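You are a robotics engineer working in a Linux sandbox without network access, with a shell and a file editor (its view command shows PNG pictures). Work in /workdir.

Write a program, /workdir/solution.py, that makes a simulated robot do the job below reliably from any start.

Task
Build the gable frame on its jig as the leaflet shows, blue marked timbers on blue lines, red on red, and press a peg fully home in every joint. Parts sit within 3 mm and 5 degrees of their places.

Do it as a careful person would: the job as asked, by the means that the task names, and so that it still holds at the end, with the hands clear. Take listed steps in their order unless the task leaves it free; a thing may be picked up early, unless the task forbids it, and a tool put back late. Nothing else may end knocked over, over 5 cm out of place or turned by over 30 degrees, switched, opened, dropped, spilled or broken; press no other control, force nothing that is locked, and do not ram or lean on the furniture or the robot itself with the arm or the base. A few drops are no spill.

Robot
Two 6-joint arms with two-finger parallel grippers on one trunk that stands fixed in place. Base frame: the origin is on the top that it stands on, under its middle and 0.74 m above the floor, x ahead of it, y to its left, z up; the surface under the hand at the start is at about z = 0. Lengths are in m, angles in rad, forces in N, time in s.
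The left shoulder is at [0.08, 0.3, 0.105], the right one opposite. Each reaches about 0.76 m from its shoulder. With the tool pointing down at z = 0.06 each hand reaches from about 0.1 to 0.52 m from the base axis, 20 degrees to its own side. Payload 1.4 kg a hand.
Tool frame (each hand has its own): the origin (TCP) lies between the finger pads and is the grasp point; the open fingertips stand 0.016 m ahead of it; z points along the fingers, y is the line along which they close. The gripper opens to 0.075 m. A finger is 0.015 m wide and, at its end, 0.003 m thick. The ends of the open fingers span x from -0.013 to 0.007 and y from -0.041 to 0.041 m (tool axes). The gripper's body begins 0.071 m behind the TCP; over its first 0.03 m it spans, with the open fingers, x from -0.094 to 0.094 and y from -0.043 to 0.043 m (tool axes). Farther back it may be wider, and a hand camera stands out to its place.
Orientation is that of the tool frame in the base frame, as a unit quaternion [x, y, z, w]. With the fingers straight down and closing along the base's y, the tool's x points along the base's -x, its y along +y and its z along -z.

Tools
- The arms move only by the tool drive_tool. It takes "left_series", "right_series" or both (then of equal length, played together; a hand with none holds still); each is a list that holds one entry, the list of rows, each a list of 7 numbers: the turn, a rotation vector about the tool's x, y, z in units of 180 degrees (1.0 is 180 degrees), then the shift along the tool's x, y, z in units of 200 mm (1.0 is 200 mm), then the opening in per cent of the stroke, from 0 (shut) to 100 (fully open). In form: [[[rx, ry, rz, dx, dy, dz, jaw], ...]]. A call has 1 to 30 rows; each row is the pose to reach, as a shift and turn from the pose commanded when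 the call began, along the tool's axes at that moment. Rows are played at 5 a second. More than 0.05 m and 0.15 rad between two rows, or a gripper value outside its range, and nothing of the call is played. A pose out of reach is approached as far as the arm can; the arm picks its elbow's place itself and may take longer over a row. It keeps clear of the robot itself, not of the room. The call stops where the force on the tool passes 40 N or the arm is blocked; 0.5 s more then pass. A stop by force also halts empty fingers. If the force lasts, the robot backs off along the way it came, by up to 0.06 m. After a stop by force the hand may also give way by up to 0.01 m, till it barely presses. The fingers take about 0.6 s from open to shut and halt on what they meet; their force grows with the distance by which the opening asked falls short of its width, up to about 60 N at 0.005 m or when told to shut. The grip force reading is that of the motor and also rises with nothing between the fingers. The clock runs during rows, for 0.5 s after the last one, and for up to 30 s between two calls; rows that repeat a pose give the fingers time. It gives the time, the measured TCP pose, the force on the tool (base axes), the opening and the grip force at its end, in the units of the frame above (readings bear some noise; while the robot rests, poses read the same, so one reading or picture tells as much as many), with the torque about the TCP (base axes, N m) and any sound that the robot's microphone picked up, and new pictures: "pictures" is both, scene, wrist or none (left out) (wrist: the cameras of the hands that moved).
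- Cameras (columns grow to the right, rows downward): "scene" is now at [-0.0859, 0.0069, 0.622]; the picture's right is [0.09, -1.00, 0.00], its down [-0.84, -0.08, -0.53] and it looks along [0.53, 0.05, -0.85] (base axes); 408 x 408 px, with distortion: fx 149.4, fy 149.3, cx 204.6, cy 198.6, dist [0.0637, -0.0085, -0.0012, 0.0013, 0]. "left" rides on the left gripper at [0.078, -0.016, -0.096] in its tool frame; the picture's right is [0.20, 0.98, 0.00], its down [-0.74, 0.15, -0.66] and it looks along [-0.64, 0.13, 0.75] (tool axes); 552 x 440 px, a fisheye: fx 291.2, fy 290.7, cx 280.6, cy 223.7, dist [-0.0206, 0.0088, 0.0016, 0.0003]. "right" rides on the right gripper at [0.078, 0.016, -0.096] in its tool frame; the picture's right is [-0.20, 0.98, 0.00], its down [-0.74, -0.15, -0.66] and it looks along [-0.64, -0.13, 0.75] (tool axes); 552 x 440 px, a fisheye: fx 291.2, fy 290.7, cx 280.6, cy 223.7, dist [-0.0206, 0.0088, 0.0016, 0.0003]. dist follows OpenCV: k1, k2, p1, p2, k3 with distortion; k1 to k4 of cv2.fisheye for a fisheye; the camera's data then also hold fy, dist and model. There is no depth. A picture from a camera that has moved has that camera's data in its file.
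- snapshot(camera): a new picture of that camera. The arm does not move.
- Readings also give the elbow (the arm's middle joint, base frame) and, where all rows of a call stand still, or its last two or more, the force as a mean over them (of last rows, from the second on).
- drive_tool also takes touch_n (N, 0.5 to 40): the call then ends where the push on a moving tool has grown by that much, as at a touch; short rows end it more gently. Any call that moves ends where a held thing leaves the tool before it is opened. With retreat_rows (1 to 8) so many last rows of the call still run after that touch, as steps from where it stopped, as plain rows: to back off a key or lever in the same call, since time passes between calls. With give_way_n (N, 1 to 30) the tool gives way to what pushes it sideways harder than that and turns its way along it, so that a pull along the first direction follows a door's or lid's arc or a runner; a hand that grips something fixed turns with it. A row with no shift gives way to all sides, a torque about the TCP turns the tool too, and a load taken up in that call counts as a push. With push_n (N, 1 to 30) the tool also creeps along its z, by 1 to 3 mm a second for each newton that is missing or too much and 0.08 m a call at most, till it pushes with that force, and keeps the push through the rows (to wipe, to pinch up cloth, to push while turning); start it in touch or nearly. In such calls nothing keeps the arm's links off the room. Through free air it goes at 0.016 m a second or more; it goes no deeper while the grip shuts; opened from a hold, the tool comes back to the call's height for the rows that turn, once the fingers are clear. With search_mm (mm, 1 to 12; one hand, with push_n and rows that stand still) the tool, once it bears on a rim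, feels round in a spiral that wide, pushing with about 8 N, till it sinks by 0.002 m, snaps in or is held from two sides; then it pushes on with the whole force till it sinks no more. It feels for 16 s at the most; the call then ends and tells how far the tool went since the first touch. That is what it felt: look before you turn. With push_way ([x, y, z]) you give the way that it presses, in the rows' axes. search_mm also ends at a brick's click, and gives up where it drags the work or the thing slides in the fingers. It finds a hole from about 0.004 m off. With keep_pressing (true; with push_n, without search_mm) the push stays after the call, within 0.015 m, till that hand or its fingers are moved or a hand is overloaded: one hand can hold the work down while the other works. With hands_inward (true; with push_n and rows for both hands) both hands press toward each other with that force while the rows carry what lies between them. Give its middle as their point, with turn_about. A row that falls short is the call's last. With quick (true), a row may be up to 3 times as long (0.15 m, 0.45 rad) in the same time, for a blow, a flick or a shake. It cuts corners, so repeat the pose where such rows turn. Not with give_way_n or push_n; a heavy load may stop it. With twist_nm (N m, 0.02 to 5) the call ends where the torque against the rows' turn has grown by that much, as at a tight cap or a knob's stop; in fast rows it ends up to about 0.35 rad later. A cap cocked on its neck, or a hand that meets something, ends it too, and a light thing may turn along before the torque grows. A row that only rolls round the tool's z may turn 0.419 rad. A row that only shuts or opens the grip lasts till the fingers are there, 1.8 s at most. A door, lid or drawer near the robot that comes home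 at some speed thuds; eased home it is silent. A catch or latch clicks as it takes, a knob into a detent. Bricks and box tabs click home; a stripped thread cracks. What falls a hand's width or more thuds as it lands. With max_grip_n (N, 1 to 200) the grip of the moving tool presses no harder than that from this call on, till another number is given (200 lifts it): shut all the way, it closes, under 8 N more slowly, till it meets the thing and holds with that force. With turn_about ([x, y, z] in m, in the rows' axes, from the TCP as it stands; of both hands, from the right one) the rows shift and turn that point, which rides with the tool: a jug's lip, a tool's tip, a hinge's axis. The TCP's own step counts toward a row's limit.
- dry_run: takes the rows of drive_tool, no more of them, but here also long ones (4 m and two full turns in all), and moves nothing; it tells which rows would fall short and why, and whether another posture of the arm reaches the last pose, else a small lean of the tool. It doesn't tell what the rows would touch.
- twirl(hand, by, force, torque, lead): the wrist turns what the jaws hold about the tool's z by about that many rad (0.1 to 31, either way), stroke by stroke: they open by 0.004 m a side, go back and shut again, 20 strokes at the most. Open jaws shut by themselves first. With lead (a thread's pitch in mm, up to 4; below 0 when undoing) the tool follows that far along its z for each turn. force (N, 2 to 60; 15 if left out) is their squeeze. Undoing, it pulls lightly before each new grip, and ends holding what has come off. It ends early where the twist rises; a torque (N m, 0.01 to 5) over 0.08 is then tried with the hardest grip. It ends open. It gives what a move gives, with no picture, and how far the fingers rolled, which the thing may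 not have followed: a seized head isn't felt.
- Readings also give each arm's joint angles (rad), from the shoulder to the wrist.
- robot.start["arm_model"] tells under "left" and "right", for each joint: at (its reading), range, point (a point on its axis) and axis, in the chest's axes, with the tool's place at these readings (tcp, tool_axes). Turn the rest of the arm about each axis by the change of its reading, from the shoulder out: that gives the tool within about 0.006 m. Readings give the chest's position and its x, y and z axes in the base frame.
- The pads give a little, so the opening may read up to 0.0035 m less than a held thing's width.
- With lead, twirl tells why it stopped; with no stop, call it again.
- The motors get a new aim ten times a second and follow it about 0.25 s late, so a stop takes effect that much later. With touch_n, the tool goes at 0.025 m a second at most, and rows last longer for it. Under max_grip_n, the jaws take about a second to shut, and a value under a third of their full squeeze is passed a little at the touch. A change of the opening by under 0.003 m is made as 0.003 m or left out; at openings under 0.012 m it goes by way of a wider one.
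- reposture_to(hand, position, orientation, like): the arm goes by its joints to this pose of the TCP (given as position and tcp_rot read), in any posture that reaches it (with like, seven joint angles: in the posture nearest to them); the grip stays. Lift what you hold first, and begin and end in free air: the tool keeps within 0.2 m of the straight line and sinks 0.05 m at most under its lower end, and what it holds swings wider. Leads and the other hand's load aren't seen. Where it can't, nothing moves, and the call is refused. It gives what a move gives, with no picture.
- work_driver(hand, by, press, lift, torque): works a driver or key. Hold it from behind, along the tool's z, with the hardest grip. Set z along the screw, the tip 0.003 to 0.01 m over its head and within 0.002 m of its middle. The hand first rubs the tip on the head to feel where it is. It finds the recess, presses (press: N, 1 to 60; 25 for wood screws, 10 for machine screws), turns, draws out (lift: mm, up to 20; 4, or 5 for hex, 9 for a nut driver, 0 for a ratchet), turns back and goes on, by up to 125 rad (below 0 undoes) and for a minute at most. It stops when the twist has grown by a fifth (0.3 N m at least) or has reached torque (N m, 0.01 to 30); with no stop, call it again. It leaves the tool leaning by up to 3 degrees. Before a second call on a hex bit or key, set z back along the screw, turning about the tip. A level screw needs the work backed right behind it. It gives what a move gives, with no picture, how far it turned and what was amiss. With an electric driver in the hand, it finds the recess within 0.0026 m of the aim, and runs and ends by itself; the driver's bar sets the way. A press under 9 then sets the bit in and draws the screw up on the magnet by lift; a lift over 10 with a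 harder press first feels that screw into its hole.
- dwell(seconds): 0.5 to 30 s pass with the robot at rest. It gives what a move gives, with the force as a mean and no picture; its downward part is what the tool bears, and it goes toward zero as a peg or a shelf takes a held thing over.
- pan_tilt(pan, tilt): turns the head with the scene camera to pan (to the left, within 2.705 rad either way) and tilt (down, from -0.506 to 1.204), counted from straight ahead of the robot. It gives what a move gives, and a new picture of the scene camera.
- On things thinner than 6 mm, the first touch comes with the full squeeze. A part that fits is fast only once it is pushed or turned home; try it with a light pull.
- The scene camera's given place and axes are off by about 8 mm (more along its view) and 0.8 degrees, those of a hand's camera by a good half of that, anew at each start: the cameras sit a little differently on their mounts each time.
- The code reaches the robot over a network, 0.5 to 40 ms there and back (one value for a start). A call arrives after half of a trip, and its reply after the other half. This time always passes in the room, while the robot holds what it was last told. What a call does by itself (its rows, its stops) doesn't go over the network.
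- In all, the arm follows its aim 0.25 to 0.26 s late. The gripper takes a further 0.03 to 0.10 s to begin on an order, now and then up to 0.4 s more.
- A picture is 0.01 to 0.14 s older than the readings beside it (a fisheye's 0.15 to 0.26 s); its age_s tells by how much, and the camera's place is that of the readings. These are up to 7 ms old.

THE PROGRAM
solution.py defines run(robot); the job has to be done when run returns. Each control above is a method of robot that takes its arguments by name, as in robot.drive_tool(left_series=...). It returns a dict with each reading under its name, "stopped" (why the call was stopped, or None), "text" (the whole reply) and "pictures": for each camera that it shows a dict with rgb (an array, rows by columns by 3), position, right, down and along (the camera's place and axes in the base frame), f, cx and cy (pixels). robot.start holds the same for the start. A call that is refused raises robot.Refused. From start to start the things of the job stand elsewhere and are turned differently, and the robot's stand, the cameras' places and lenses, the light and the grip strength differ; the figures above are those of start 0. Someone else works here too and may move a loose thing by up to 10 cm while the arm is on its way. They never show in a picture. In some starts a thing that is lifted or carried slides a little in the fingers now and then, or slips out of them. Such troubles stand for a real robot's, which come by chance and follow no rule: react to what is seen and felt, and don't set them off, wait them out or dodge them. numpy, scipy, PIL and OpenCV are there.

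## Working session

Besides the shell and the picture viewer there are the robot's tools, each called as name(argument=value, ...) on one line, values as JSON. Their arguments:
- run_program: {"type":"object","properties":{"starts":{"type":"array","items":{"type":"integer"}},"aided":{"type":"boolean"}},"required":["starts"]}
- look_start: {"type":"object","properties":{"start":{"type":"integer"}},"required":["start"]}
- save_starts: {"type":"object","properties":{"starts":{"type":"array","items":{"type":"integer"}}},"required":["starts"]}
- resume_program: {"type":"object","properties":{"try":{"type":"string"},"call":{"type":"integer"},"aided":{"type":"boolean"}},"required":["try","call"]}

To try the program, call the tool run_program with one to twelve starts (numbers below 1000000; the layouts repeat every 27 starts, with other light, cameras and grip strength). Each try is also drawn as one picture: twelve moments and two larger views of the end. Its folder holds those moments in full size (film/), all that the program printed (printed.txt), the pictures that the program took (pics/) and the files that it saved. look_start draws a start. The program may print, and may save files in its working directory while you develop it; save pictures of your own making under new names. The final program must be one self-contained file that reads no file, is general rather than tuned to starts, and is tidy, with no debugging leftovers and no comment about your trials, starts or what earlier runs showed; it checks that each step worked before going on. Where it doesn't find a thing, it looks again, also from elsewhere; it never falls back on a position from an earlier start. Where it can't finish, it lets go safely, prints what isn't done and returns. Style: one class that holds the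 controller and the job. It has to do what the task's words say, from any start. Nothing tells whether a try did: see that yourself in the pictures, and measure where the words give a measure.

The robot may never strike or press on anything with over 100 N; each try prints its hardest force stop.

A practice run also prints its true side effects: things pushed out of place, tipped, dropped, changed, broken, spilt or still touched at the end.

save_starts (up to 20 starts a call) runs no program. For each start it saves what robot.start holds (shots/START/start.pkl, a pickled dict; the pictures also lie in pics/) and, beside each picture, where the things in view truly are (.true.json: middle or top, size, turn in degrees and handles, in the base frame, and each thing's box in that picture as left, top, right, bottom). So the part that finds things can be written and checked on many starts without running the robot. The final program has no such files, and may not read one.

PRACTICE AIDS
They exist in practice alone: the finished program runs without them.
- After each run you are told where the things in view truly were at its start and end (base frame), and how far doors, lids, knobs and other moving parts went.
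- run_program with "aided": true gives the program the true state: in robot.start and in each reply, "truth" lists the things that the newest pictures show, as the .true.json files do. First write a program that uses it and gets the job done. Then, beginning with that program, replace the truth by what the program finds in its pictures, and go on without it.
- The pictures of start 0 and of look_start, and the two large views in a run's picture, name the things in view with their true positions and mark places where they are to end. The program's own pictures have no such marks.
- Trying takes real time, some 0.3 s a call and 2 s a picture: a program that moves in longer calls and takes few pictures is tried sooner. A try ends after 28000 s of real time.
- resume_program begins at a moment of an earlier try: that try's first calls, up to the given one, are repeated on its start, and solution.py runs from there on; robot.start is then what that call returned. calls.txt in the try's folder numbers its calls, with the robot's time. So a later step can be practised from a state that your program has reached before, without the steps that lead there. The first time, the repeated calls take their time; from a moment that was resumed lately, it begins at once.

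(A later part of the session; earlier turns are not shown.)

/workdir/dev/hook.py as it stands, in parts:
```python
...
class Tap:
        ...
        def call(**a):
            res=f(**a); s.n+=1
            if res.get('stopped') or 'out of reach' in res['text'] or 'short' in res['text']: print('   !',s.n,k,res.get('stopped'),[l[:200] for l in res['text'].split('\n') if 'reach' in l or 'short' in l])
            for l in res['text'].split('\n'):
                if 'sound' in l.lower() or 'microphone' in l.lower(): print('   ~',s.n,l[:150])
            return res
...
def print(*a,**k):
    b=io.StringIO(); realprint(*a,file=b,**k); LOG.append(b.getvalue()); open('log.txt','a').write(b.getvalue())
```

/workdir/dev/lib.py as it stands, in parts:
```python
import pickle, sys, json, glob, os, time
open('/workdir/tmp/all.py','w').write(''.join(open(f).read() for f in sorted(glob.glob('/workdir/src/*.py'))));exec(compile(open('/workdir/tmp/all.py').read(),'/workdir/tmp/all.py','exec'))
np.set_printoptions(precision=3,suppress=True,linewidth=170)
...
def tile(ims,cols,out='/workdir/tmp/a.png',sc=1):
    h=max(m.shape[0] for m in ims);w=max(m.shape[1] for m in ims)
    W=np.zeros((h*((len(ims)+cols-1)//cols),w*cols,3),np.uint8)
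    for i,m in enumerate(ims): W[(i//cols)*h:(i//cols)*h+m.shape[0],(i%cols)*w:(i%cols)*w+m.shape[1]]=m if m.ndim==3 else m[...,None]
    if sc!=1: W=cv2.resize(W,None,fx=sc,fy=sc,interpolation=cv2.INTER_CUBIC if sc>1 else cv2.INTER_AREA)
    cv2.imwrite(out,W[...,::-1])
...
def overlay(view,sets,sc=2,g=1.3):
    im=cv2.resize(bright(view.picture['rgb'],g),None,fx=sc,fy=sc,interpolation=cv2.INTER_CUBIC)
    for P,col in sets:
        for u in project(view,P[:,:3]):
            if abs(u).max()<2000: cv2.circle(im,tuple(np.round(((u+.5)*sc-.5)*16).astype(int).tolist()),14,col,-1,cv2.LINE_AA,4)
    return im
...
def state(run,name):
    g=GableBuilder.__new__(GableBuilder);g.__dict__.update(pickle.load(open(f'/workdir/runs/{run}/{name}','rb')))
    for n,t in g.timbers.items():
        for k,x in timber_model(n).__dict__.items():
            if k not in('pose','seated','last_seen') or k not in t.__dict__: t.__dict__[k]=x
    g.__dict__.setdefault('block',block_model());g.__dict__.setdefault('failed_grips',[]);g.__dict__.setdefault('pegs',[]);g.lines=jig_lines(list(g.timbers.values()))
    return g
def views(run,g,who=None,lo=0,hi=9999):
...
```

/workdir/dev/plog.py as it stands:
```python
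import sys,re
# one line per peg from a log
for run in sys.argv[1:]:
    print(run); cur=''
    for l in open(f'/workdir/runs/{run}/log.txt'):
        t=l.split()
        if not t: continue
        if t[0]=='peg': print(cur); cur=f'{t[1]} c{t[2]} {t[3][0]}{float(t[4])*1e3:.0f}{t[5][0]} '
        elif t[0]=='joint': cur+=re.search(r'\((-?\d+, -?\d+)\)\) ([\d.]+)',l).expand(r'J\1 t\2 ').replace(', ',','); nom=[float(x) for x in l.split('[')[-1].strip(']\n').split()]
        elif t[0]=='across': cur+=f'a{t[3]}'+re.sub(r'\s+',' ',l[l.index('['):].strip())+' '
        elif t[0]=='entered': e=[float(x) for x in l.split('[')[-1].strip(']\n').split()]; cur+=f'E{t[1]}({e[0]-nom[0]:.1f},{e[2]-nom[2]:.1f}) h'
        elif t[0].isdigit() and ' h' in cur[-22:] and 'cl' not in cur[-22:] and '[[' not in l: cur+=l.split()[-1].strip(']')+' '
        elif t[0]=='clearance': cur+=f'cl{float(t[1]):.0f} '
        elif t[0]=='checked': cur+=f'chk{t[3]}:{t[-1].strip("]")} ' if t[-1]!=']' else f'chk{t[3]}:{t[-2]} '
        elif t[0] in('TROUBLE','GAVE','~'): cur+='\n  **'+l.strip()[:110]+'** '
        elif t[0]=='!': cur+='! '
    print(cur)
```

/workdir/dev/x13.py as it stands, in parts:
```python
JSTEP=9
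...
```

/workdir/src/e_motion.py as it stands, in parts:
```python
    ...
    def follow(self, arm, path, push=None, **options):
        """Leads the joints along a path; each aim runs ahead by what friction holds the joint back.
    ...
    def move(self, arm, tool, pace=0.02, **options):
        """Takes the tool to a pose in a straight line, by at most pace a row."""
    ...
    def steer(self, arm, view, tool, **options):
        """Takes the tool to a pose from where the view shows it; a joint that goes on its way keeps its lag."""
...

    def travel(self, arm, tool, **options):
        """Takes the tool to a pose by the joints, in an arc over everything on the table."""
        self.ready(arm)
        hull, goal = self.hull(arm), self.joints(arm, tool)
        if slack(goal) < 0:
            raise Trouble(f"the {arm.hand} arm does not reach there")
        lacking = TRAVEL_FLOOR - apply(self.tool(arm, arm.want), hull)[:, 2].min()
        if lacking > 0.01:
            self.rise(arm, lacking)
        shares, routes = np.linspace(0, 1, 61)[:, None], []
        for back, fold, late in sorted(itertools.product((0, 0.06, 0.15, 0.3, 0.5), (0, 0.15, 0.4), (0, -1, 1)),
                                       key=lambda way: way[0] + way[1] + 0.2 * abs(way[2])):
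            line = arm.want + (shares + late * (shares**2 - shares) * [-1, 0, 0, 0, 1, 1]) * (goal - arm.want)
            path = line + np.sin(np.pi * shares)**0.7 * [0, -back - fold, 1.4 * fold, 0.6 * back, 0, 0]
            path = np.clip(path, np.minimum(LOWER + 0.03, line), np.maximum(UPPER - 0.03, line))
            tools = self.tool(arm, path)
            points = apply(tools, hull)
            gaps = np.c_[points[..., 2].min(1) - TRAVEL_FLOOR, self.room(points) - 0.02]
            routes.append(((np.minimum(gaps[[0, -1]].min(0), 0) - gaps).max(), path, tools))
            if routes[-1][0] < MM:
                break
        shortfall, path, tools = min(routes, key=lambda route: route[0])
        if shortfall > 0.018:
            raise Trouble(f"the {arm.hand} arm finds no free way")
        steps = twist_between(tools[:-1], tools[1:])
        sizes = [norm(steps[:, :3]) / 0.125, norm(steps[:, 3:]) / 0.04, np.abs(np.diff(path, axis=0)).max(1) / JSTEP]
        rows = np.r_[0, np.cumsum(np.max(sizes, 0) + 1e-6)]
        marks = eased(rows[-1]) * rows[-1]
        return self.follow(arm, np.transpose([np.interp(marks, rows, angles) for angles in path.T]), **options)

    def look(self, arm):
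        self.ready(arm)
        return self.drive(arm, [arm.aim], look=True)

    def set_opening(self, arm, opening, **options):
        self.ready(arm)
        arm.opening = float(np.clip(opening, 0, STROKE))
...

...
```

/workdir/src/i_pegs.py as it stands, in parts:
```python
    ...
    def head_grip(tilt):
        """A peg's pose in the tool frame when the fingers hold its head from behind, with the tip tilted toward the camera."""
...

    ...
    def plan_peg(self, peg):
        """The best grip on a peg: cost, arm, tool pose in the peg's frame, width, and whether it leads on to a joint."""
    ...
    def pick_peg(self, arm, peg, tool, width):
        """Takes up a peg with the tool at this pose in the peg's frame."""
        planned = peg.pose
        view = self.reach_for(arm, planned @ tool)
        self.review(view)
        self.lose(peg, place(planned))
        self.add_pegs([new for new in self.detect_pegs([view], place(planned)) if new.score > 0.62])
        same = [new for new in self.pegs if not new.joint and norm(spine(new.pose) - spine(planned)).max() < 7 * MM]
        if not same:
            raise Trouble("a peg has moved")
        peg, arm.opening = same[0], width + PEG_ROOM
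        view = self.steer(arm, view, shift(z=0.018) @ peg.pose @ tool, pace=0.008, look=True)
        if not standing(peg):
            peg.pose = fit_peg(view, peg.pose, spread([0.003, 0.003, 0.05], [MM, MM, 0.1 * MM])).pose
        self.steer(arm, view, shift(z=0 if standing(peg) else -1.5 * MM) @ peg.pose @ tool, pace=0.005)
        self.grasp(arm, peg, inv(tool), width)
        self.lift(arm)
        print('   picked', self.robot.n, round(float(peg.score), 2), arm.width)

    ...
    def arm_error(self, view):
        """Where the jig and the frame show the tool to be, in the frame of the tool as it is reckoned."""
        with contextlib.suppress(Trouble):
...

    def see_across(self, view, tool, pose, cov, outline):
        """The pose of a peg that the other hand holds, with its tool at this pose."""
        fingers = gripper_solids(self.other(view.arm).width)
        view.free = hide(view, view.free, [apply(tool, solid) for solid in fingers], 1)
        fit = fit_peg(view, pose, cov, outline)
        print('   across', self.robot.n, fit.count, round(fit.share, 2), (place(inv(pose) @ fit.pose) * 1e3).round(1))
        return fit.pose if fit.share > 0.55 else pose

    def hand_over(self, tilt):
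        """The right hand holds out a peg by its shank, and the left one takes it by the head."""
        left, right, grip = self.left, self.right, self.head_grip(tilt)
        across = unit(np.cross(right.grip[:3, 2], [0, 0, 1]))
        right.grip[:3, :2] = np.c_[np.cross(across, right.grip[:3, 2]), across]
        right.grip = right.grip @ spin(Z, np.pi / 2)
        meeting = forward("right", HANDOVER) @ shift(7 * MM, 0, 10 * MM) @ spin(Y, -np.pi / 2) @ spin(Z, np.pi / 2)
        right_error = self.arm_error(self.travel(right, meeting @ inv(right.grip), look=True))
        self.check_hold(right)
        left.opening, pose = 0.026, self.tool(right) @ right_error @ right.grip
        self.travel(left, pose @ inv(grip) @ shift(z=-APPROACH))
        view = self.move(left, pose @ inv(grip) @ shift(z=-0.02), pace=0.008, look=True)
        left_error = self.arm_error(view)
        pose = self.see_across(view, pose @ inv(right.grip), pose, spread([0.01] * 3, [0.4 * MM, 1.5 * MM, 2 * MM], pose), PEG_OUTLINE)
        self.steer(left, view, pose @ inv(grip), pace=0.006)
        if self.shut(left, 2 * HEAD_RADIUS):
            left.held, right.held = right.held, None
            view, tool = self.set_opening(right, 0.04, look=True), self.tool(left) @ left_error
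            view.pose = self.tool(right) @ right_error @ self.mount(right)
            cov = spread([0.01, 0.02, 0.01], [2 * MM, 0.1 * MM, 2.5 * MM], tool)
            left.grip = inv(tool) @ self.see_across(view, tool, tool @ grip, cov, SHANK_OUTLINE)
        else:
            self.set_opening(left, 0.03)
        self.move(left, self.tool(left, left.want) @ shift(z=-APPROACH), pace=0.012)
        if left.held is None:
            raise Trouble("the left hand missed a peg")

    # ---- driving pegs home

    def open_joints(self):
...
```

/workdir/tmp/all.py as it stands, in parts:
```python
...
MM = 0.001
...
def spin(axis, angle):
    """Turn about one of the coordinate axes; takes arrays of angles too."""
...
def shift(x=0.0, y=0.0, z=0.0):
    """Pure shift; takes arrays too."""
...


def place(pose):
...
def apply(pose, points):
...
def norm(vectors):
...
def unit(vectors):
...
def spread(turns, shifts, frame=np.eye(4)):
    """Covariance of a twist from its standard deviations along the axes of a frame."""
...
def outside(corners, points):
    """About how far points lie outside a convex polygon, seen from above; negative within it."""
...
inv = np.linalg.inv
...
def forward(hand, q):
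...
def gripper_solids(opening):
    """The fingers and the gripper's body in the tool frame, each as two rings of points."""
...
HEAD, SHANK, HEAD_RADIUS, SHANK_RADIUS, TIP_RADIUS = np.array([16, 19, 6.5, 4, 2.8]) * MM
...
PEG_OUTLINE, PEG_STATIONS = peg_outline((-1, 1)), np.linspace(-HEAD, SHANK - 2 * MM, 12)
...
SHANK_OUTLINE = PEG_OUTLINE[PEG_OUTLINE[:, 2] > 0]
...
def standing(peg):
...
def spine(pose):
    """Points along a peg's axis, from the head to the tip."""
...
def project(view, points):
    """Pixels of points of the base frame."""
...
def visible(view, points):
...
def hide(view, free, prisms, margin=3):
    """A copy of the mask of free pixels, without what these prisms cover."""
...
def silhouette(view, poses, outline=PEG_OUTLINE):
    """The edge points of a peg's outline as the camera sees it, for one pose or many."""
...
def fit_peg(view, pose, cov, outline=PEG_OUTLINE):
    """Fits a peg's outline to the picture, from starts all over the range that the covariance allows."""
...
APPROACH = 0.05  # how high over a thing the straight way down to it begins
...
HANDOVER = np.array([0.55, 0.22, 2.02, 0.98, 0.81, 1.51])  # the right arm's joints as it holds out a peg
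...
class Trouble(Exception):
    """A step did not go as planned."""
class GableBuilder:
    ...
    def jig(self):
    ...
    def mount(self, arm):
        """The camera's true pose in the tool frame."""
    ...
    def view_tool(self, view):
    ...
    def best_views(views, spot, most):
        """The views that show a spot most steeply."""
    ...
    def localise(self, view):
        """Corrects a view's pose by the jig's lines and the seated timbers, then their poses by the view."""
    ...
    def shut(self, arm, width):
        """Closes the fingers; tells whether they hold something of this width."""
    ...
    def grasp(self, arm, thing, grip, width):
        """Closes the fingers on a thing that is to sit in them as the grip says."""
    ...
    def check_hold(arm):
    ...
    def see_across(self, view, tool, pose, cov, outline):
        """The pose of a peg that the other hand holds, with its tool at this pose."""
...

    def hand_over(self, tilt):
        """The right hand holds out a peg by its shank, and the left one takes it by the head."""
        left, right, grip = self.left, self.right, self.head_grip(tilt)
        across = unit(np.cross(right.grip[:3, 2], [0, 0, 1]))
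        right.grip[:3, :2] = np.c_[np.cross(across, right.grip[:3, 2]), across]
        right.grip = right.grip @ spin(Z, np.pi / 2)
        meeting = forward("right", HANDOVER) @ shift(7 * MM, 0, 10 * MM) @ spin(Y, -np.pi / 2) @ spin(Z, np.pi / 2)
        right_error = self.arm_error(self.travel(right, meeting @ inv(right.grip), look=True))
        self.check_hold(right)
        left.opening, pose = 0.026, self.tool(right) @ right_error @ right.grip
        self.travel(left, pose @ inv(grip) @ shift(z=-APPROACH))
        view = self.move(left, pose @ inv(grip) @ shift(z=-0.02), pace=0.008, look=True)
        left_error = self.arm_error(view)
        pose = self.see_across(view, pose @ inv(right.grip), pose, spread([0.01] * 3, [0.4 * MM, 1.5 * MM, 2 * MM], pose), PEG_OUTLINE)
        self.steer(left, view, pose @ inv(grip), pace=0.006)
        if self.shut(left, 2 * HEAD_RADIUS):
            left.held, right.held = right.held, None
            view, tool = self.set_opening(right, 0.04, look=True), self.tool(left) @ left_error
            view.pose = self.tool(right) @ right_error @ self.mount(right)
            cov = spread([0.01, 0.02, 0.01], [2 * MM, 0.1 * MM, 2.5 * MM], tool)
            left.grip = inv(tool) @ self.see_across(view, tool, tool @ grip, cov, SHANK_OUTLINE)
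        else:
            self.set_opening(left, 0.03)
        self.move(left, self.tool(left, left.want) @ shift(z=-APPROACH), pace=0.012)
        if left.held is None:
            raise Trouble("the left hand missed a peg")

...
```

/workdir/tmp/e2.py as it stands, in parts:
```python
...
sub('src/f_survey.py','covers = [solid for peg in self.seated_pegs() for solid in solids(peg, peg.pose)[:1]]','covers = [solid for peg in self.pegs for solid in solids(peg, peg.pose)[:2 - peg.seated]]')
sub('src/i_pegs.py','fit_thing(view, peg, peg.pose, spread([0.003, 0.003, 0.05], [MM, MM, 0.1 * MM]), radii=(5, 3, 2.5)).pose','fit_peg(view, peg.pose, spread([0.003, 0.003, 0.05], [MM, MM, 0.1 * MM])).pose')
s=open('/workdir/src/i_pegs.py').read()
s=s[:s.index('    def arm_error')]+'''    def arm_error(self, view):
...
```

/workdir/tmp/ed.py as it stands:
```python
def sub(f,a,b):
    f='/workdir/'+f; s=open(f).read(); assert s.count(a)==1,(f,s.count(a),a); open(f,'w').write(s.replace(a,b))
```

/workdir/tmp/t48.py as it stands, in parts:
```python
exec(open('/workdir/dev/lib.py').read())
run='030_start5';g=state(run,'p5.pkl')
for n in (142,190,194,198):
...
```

run_program(starts=[5])

```text
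start 5: the program ran to its end; ended at 117 s after 49 calls; force stops 0; side effects: none; picture: runs/032_start5/film.png
truly, at the start (base frame, m): tie beam middle [0.366, 0.273, 0.01], turned -1.0 degrees; collar beam middle [0.296, 0.436, 0.01], turned -4.0 degrees; blue marked post middle [0.459, 0.533, 0.01], turned -26.0 degrees; blue marked brace middle [0.286, -0.284, 0.01], turned 1.0 degrees; blue marked rafter middle [0.369, -0.23, 0.01], turned -1.0 degrees; red marked post middle [0.465, -0.275, 0.01], turned 0.0 degrees; red marked brace middle [0.575, 0.394, 0.01], turned -13.0 degrees; red marked rafter middle [0.354, 0.33, 0.01], turned -4.0 degrees; oak peg middle [0.636, -0.271, 0.007], turned 82.0 degrees; oak peg middle [0.168, -0.408, 0.007], turned -118.0 degrees; oak peg middle [0.158, -0.304, 0.007], turned 76.0 degrees; oak peg middle [0.169, -0.21, 0.007], turned -67.0 degrees; oak peg middle [0.117, -0.051, 0.007], turned -73.0 degrees; oak peg middle [0.47, -0.444, 0.007], turned 47.0 degrees; oak peg middle [0.441, -0.187, 0.007], turned -168.0 degrees; oak peg middle [0.348, -0.483, 0.007], turned -123.0 degrees
truly, at the end (base frame, m): tie beam middle [0.366, 0.273, 0.01], turned -1.0 degrees; collar beam middle [0.296, 0.436, 0.01], turned -4.0 degrees; blue marked post middle [0.459, 0.533, 0.01], turned -26.0 degrees; blue marked brace middle [0.286, -0.284, 0.01], turned 1.0 degrees; blue marked rafter middle [0.369, -0.23, 0.01], turned -1.0 degrees; red marked post middle [0.465, -0.275, 0.01], turned 0.0 degrees; red marked brace middle [0.575, 0.394, 0.01], turned -13.0 degrees; red marked rafter middle [0.354, 0.33, 0.01], turned -4.0 degrees; oak peg middle [0.636, -0.271, 0.007], turned 82.0 degrees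; oak peg middle [0.168, -0.408, 0.007], turned -118.0 degrees; oak peg middle [0.158, -0.304, 0.007], turned 76.0 degrees; oak peg middle [0.169, -0.21, 0.007], turned -67.0 degrees; oak peg middle [0.117, -0.051, 0.007], turned -73.0 degrees; oak peg middle [0.47, -0.444, 0.007], turned 47.0 degrees; oak peg middle [0.441, -0.187, 0.007], turned -168.0 degrees; oak peg middle [0.348, -0.483, 0.007], turned -123.0 degrees
9 0 [(12.9, 3), (10.9, 2), (1.8, 0), (35.9, 12), (0.7, 0), (0.3, 0)]
0.12 0 [(0.2, 1), (0.4, 0), (1.4, 1), (40.3, 8), (0.4, 0), (0.2, 0)]
0.12 1 [(0.3, 1), (0.2, 0), (0.3, 0), (19.0, 17), (0.2, 1), (0.2, 1)]
0.12 2 [(0.3, 0), (0.2, 0), (0.3, 0), (4.5, 2), (0.9, 5), (2.0, 5)]
```

```bash
cd /workdir
python3 - <<'E'
import sys; sys.path.insert(0,'/workdir/tmp')
from ed import sub
sub('src/e_motion.py','/ JSTEP]','/ 0.15]')
sub('src/e_motion.py','''    def travel(self, arm, tool, **options):
        """Takes the tool to a pose by the joints, in an arc over everything on the table."""''','''    def travel(self, arm, tool, look=False):
        """Takes the tool to a pose by the joints, in an arc over everything on the table.

        The view is taken in a call of its own, since the arm may be late at the end of a long way."""''')
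sub('src/e_motion.py','''        return self.follow(arm, np.transpose([np.interp(marks, rows, angles) for angles in path.T]), **options)
''','''        self.follow(arm, np.transpose([np.interp(marks, rows, angles) for angles in path.T]))
        return self.look(arm) if look else None
''')
E
cat > tmp/t44.py <<'E'
exec(open('/workdir/dev/lib.py').read())
run='030_start5';g=state(run,'p5.pkl');g.pegs=[];ims=[];g.robot=SimpleNamespace(n=0)
V=views(run,g,'hand_over')
for vr,vl,vs in zip(V[::3],V[1::3],V[2::3]):
    for v in (vr,vl):
        v.arm.held=None
        try: g.localise(v)
        except Trouble: print('no loc',v.n)
    P=g.view_tool(vr)@vr.grip;g.right.width=vr.width
    F=g.see_across(vl,g.view_tool(vr),P,spread([0.01]*3,[.4*MM,1.5*MM,2*MM],P),PEG_OUTLINE)
    S=silhouette(vl,F)
    for v,sets in ((vl,[(silhouette(vl,P),(0,255,0)),(S[visible(vl,S[:,:3])],(255,0,255))]),(vr,[(silhouette(vr,P),(0,255,0))])):
        im=overlay(v,sets,4,1.7);c=(project(v,place(P@shift(z=-.005)))*4).astype(int)
        im=im[c[1]-170:c[1]+170,c[0]-130:c[0]+130].copy();cv2.putText(im,str(v.n),(5,20),0,.7,(255,255,0),2);ims.append(im)
tile(ims[::2]+ims[1::2],6)
E
python3 tmp/t44.py
```

```text
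   across 0 9 0.75 [-0.   2.3  1.3]
   across 0 9 0.75 [ 0.   1.3 -0.1]
   across 0 8 0.8 [0.  0.9 3.8]
   across 0 0 0.0 [ 0. -2. -0.]
   across 0 10 0.83 [0.  0.8 1.1]
   across 0 6 0.75 [ 0.1  3.7 -0.2]
```

View /workdir/tmp/a.png

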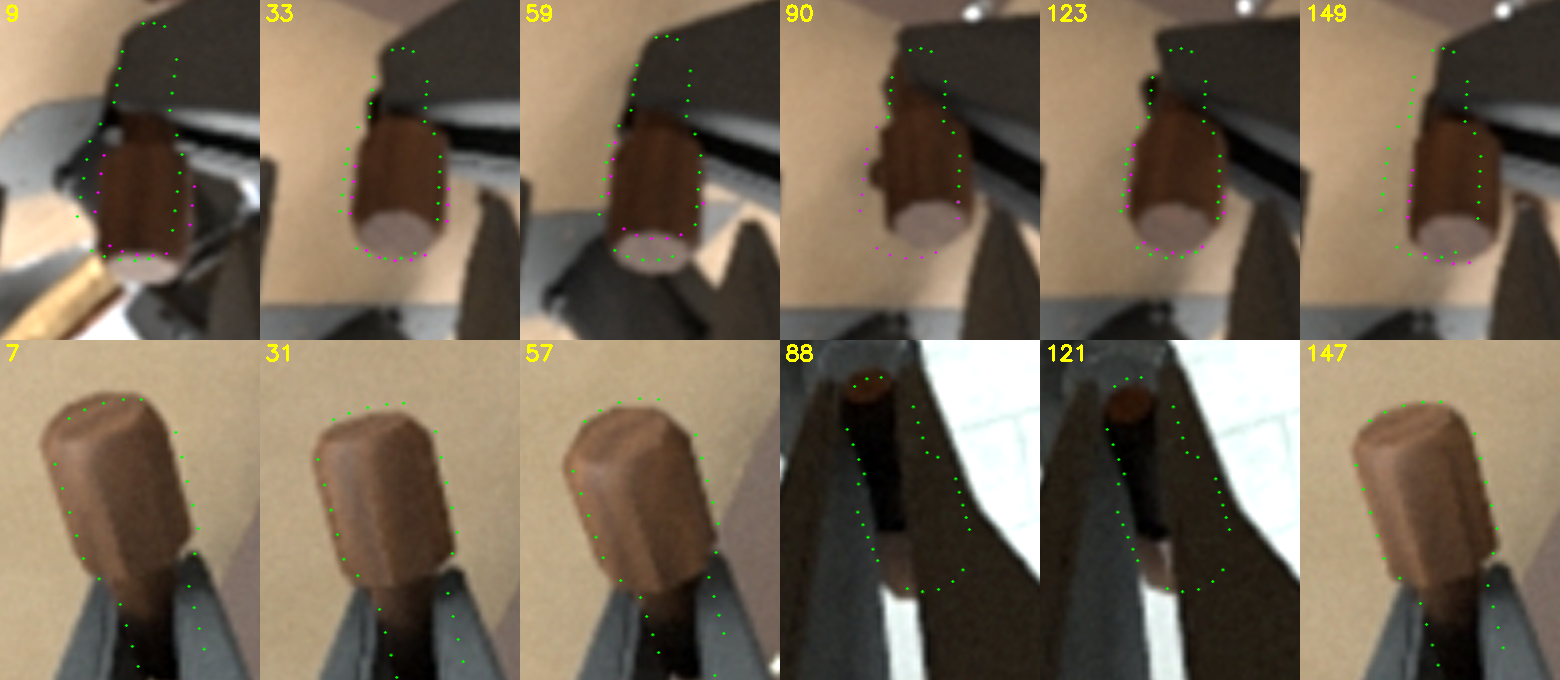

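```bash
cd /workdir; cat > tmp/e3.py <<'E'
from ed import sub
s=open('/workdir/src/i_pegs.py').read()
a,b=s.index('    def see_across'),s.index('    # ---- driving pegs home')
s=s[:a]+'''    def hand_over(self, tilt):
        """The right hand holds out a peg by its shank, the left one takes it by the head, and the right camera measures that."""
        left, right, grip = self.left, self.right, self.head_grip(tilt)
        across = unit(np.cross(right.grip[:3, 2], [0, 0, 1]))
        right.grip[:3, :2] = np.c_[np.cross(across, right.grip[:3, 2]), across]
        meeting = forward("right", HANDOVER) @ shift(7 * MM, 0, 10 * MM) @ spin(Y, -np.pi / 2)
        right_error = self.arm_error(self.travel(right, meeting @ inv(right.grip), look=True))
        self.check_hold(right)
        left.opening, tool = 0.026, self.tool(right) @ right_error @ right.grip @ spin(Z, np.pi / 2) @ inv(grip)
        self.travel(left, tool @ shift(z=-APPROACH))
        view = self.move(left, tool @ shift(z=-0.02), pace=0.008, look=True)
        left_error = self.arm_error(view)
        self.steer(left, view, tool, pace=0.006)
        if self.shut(left, 2 * HEAD_RADIUS):
            left.held, left.grip, right.held = right.held, grip, None
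            view, tool = self.set_opening(right, 0.04, look=True), self.tool(left) @ left_error
            view.pose = self.tool(right) @ right_error @ self.mount(right)
            view.free = hide(view, view.free, [apply(tool, solid) for solid in gripper_solids(left.width)], 1)
            fit = fit_peg(view, tool @ grip, spread([0.01, 0.02, 0.01], [2 * MM, 0.1 * MM, 2.5 * MM], tool), SHANK_OUTLINE)
            print('   across', self.robot.n, fit.count, round(fit.share, 2), (place(inv(tool @ grip) @ fit.pose) * 1e3).round(1))
            if fit.share > 0.55:
                left.grip = inv(tool) @ fit.pose
        else:
            self.set_opening(left, 0.03)
        self.move(left, self.tool(left, left.want) @ shift(z=-APPROACH), pace=0.012)
        if left.held is None:
            raise Trouble("the left hand missed a peg")

'''+s[b:]
open('/workdir/src/i_pegs.py','w').write(s)
sub('src/i_pegs.py','''        self.steer(arm, view, shift(z=0 if standing(peg) else -1.5 * MM) @ peg.pose @ tool, pace=0.005)
        self.grasp(arm, peg, inv(tool), width)
''','''        tool = shift(z=0 if standing(peg) else -1.5 * MM) @ peg.pose @ tool
        self.steer(arm, view, tool, pace=0.005)
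        self.grasp(arm, peg, inv(tool) @ peg.pose, width)
''')
E
cd tmp; python3 e3.py; cd ..; cat > tmp/t31.py <<'E'
exec(open('/workdir/dev/lib.py').read())
for s in (0,2,3,4,5,6,7,8,11,12,13):
    g=state(f'008_start{s}','survey.pkl');g.pegs=sorted(g.pegs,key=lambda p:-p.score)[:11];out=[]
    for p in g.pegs: p.joint=None;p.pose=p.pose@shift(z=-MM)
    for t in g.timbers.values(): t.pose=g.jig@t.seat;t.seated=True
    for p in g.pegs:
        c,arm,tool,w,handy=g.plan_peg(p);loc=place(inv(g.jig)@p.pose)
        near=min(outside(t.outline,apply(inv(t.pose),spine(p.pose))).min() for t in g.timbers.values())
        if c>4.5 or near<.015: out.append(f'{c:.1f}{arm.hand[0]}{w*1e3:.0f} at {(place(p.pose)*1e3).round().astype(int)} jig {(loc[:2]*1e3).round().astype(int)} seat{near*1e3:.0f}')
    print(s,len(g.pegs),' | '.join(out))
E
python3 tmp/t31.py
```

```text
0 11 12.5r13 at [ 620 -194    7] jig [ 256 -283] seat233 | 8.3r35 at [ 410 -251    7] jig [  46 -336] seat140
2 11 16.0l13 at [ 81 -67   7] jig [-183 -147] seat35 | infr8 at [ 664 -153   17] jig [ 398 -243] seat326
3 11 14.6r13 at [ 142 -346    7] jig [-170 -423] seat215 | infr8 at [525 -58   7] jig [ 213 -134] seat120 | 7.5r13 at [ 444 -291    7] jig [ 131 -367] seat170
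4 11 7.2l13 at [ 136 -175    7] jig [-224 -253] seat121 | 6.8r13 at [ 562 -432    7] jig [ 202 -512] seat220 | 14.5r8 at [ 127 -246    7] jig [-233 -324] seat195 | 12.3r13 at [ 160 -326    7] jig [-200 -404] seat215 | 9.6r13 at [ 117 -384    7] jig [-243 -462] seat262 | 13.2r13 at [ 538 -135    7] jig [ 178 -215] seat153 | 8.3r13 at [ 180 -279    7] jig [-180 -357] seat160
5 11 12.9r8 at [ 148 -308    7] jig [-212 -337] seat198 | 9.2r8 at [114 -49   7] jig [-253  -79] seat113 | 8.7r13 at [ 629 -287    7] jig [ 268 -303] seat254 | 6.6r8 at [ 437 -197    7] jig [  73 -218] seat46
6 11 8.1r13 at [ 321 -140    7] jig [ -44 -222] seat28 | 6.2r13 at [ 188 -349   10] jig [-179 -429] seat229 | 12.9l13 at [ 151 -281    7] jig [-215 -361] seat190
7 11 6.9r13 at [ 131 -144    7] jig [-249 -224] seat91 | 6.7r13 at [ 226 -291    7] jig [-155 -372] seat186 | 4.6r8 at [ 501 -139    7] jig [ 121 -222] seat94 | infr8 at [ 309 -263    7] jig [ -72 -344] seat116 | 6.7r13 at [ 570 -142    7] jig [ 190 -225] seat166 | 1.6r8 at [ 357 -134   12] jig [ -23 -216] seat8 | 13.6r35 at [ 268 -131    7] jig [-112 -212] seat64
8 11 6.4r8 at [ 121 -191    7] jig [-247 -273] seat140 | 6.2r13 at [ 540 -163    7] jig [ 173 -251] seat147 | 12.1r13 at [ 162 -284    7] jig [-207 -367] seat181 | 11.5r13 at [ 413 -129    7] jig [  46 -215] seat32
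11 11 infr8 at [ 668 -246    7] jig [ 299 -265] seat269 | 4.6r8 at [ 168 -259    7] jig [-200 -284] seat153 | 7.0r13 at [ 163 -352    7] jig [-205 -378] seat194 | 11.2r8 at [ 550 -195    7] jig [ 180 -216] seat149
12 11 7.9r8 at [ 148 -251    7] jig [-219 -333] seat201
13 11 4.6r8 at [ 545 -343    7] jig [ 178 -424] seat189 | 13.9r13 at [ 354 -131    7] jig [ -11 -211] seat16 | 9.9r8 at [ 159 -327    7] jig [-207 -406] seat219 | 17.8r13 at [ 550 -134    7] jig [ 184 -214] seat154
```

```bash
cd /workdir; cat > tmp/t49.py <<'E'
exec(open('/workdir/dev/lib.py').read())
ims=[]
for s,xy in ((3,(525,-58)),(7,(309,-263)),(11,(668,-246)),(2,(664,-153))):
    run=f'008_start{s}';g=state(run,'survey.pkl');V=views(run,g)
    p=min(g.pegs,key=lambda p:norm(place(p.pose)[:2]*1e3-xy));print(s,p.score,p.pose[:3,2],(inv(g.jig)@p.pose)[:3,2],place(inv(g.jig)@p.pose), place(inv(g.block.pose)@p.pose),(inv(g.block.pose)@p.pose)[:3,2])
    for v in g.best_views(V,place(p.pose),2):
        im=overlay(v,[(silhouette(v,p.pose),(0,255,0))],2,1.3);c=np.clip((project(v,place(p.pose))*2).astype(int),[190,190],[1104-190,880-190])
        im=im[c[1]-190:c[1]+190,c[0]-190:c[0]+190].copy();cv2.putText(im,f'{s}:{v.n}',(5,20),0,.7,(255,255,0),2);ims.append(im)
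tile(ims,4)
E
python3 tmp/t49.py
```

```text
3 0.7971783351898194 [0.298 0.954 0.   ] [0.296 0.955 0.   ] [ 0.213 -0.133 -0.005] [ 0.206  0.256 -0.019] [ 0.296  0.955 -0.   ]
7 0.841194141972386 [ 0.952 -0.305  0.   ] [ 0.95  -0.311  0.   ] [-0.071 -0.344 -0.005] [ 0.075 -0.046 -0.019] [-0.951  0.309  0.004]
11 0.9294629664648146 [ 0.233 -0.973  0.   ] [ 0.246 -0.969  0.   ] [ 0.3   -0.266 -0.005] [-0.294 -0.123 -0.02 ] [-0.243  0.97  -0.001]
2 0.4997375896998814 [-0.4    0.394  0.827] [-0.394  0.401  0.827] [ 0.398 -0.242  0.006] [-0.392 -0.145 -0.007] [ 0.393 -0.402  0.827]
```

View /workdir/tmp/a.png

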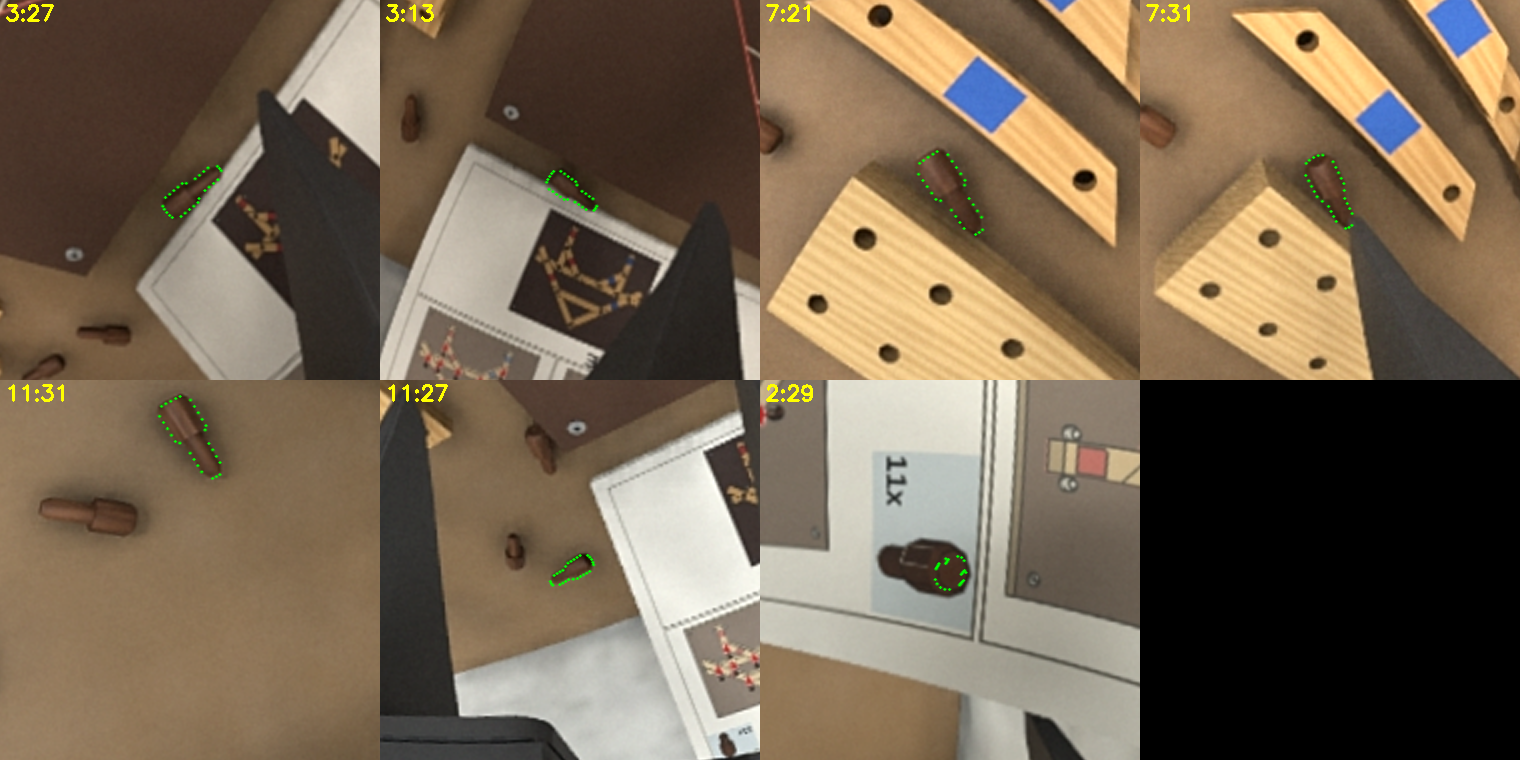

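```bash
cd /workdir && wc -l src/*.py && ls dev runs | head -150
```

```text
  230 src/a_geometry.py
  178 src/b_parts.py
  341 src/c_vision.py
  151 src/d_control.py
  211 src/e_motion.py
  174 src/f_survey.py
  145 src/g_grasp.py
  158 src/h_timbers.py
  260 src/i_pegs.py
 1848 total
dev:
base0.py
base1.py
build.sh
cal1.py
cal2.py
cam.py
e1.py
e2.py
e3.py
e4.py
fake.py
fit5.py
hook.py
jigfit.py
kin.py
lib.py
mont.py
plog.py
truth.py
x1.py
x10.py
x11.py
x12.py
x13.py
x2.py
x3.py
x4.py
x5.py
x6.py
x7.py
x8.py
x9.py

runs:
002_start1
003_start0
004_start0
005_start0
005_start1
005_start2
005_start3
006_start0
006_start2
007_start0
008_start0
008_start1
008_start11
008_start12
008_start13
008_start2
008_start3
008_start4
008_start5
008_start6
008_start7
008_start8
009_start0
010_start0
011_start0
012_start0
013_start0
014_start0
014_start3
014_start5
014_start7
015_start0
015_start11
015_start13
015_start2
015_start5
015_start7
016_start0
017_start2
018_start5
019_start2
020_start5
021_start2
022_start5
023_start2
024_start2
025_start5
026_start5
027_start5
028_start5
029_start5
030_start5
031_start5
032_start5
```

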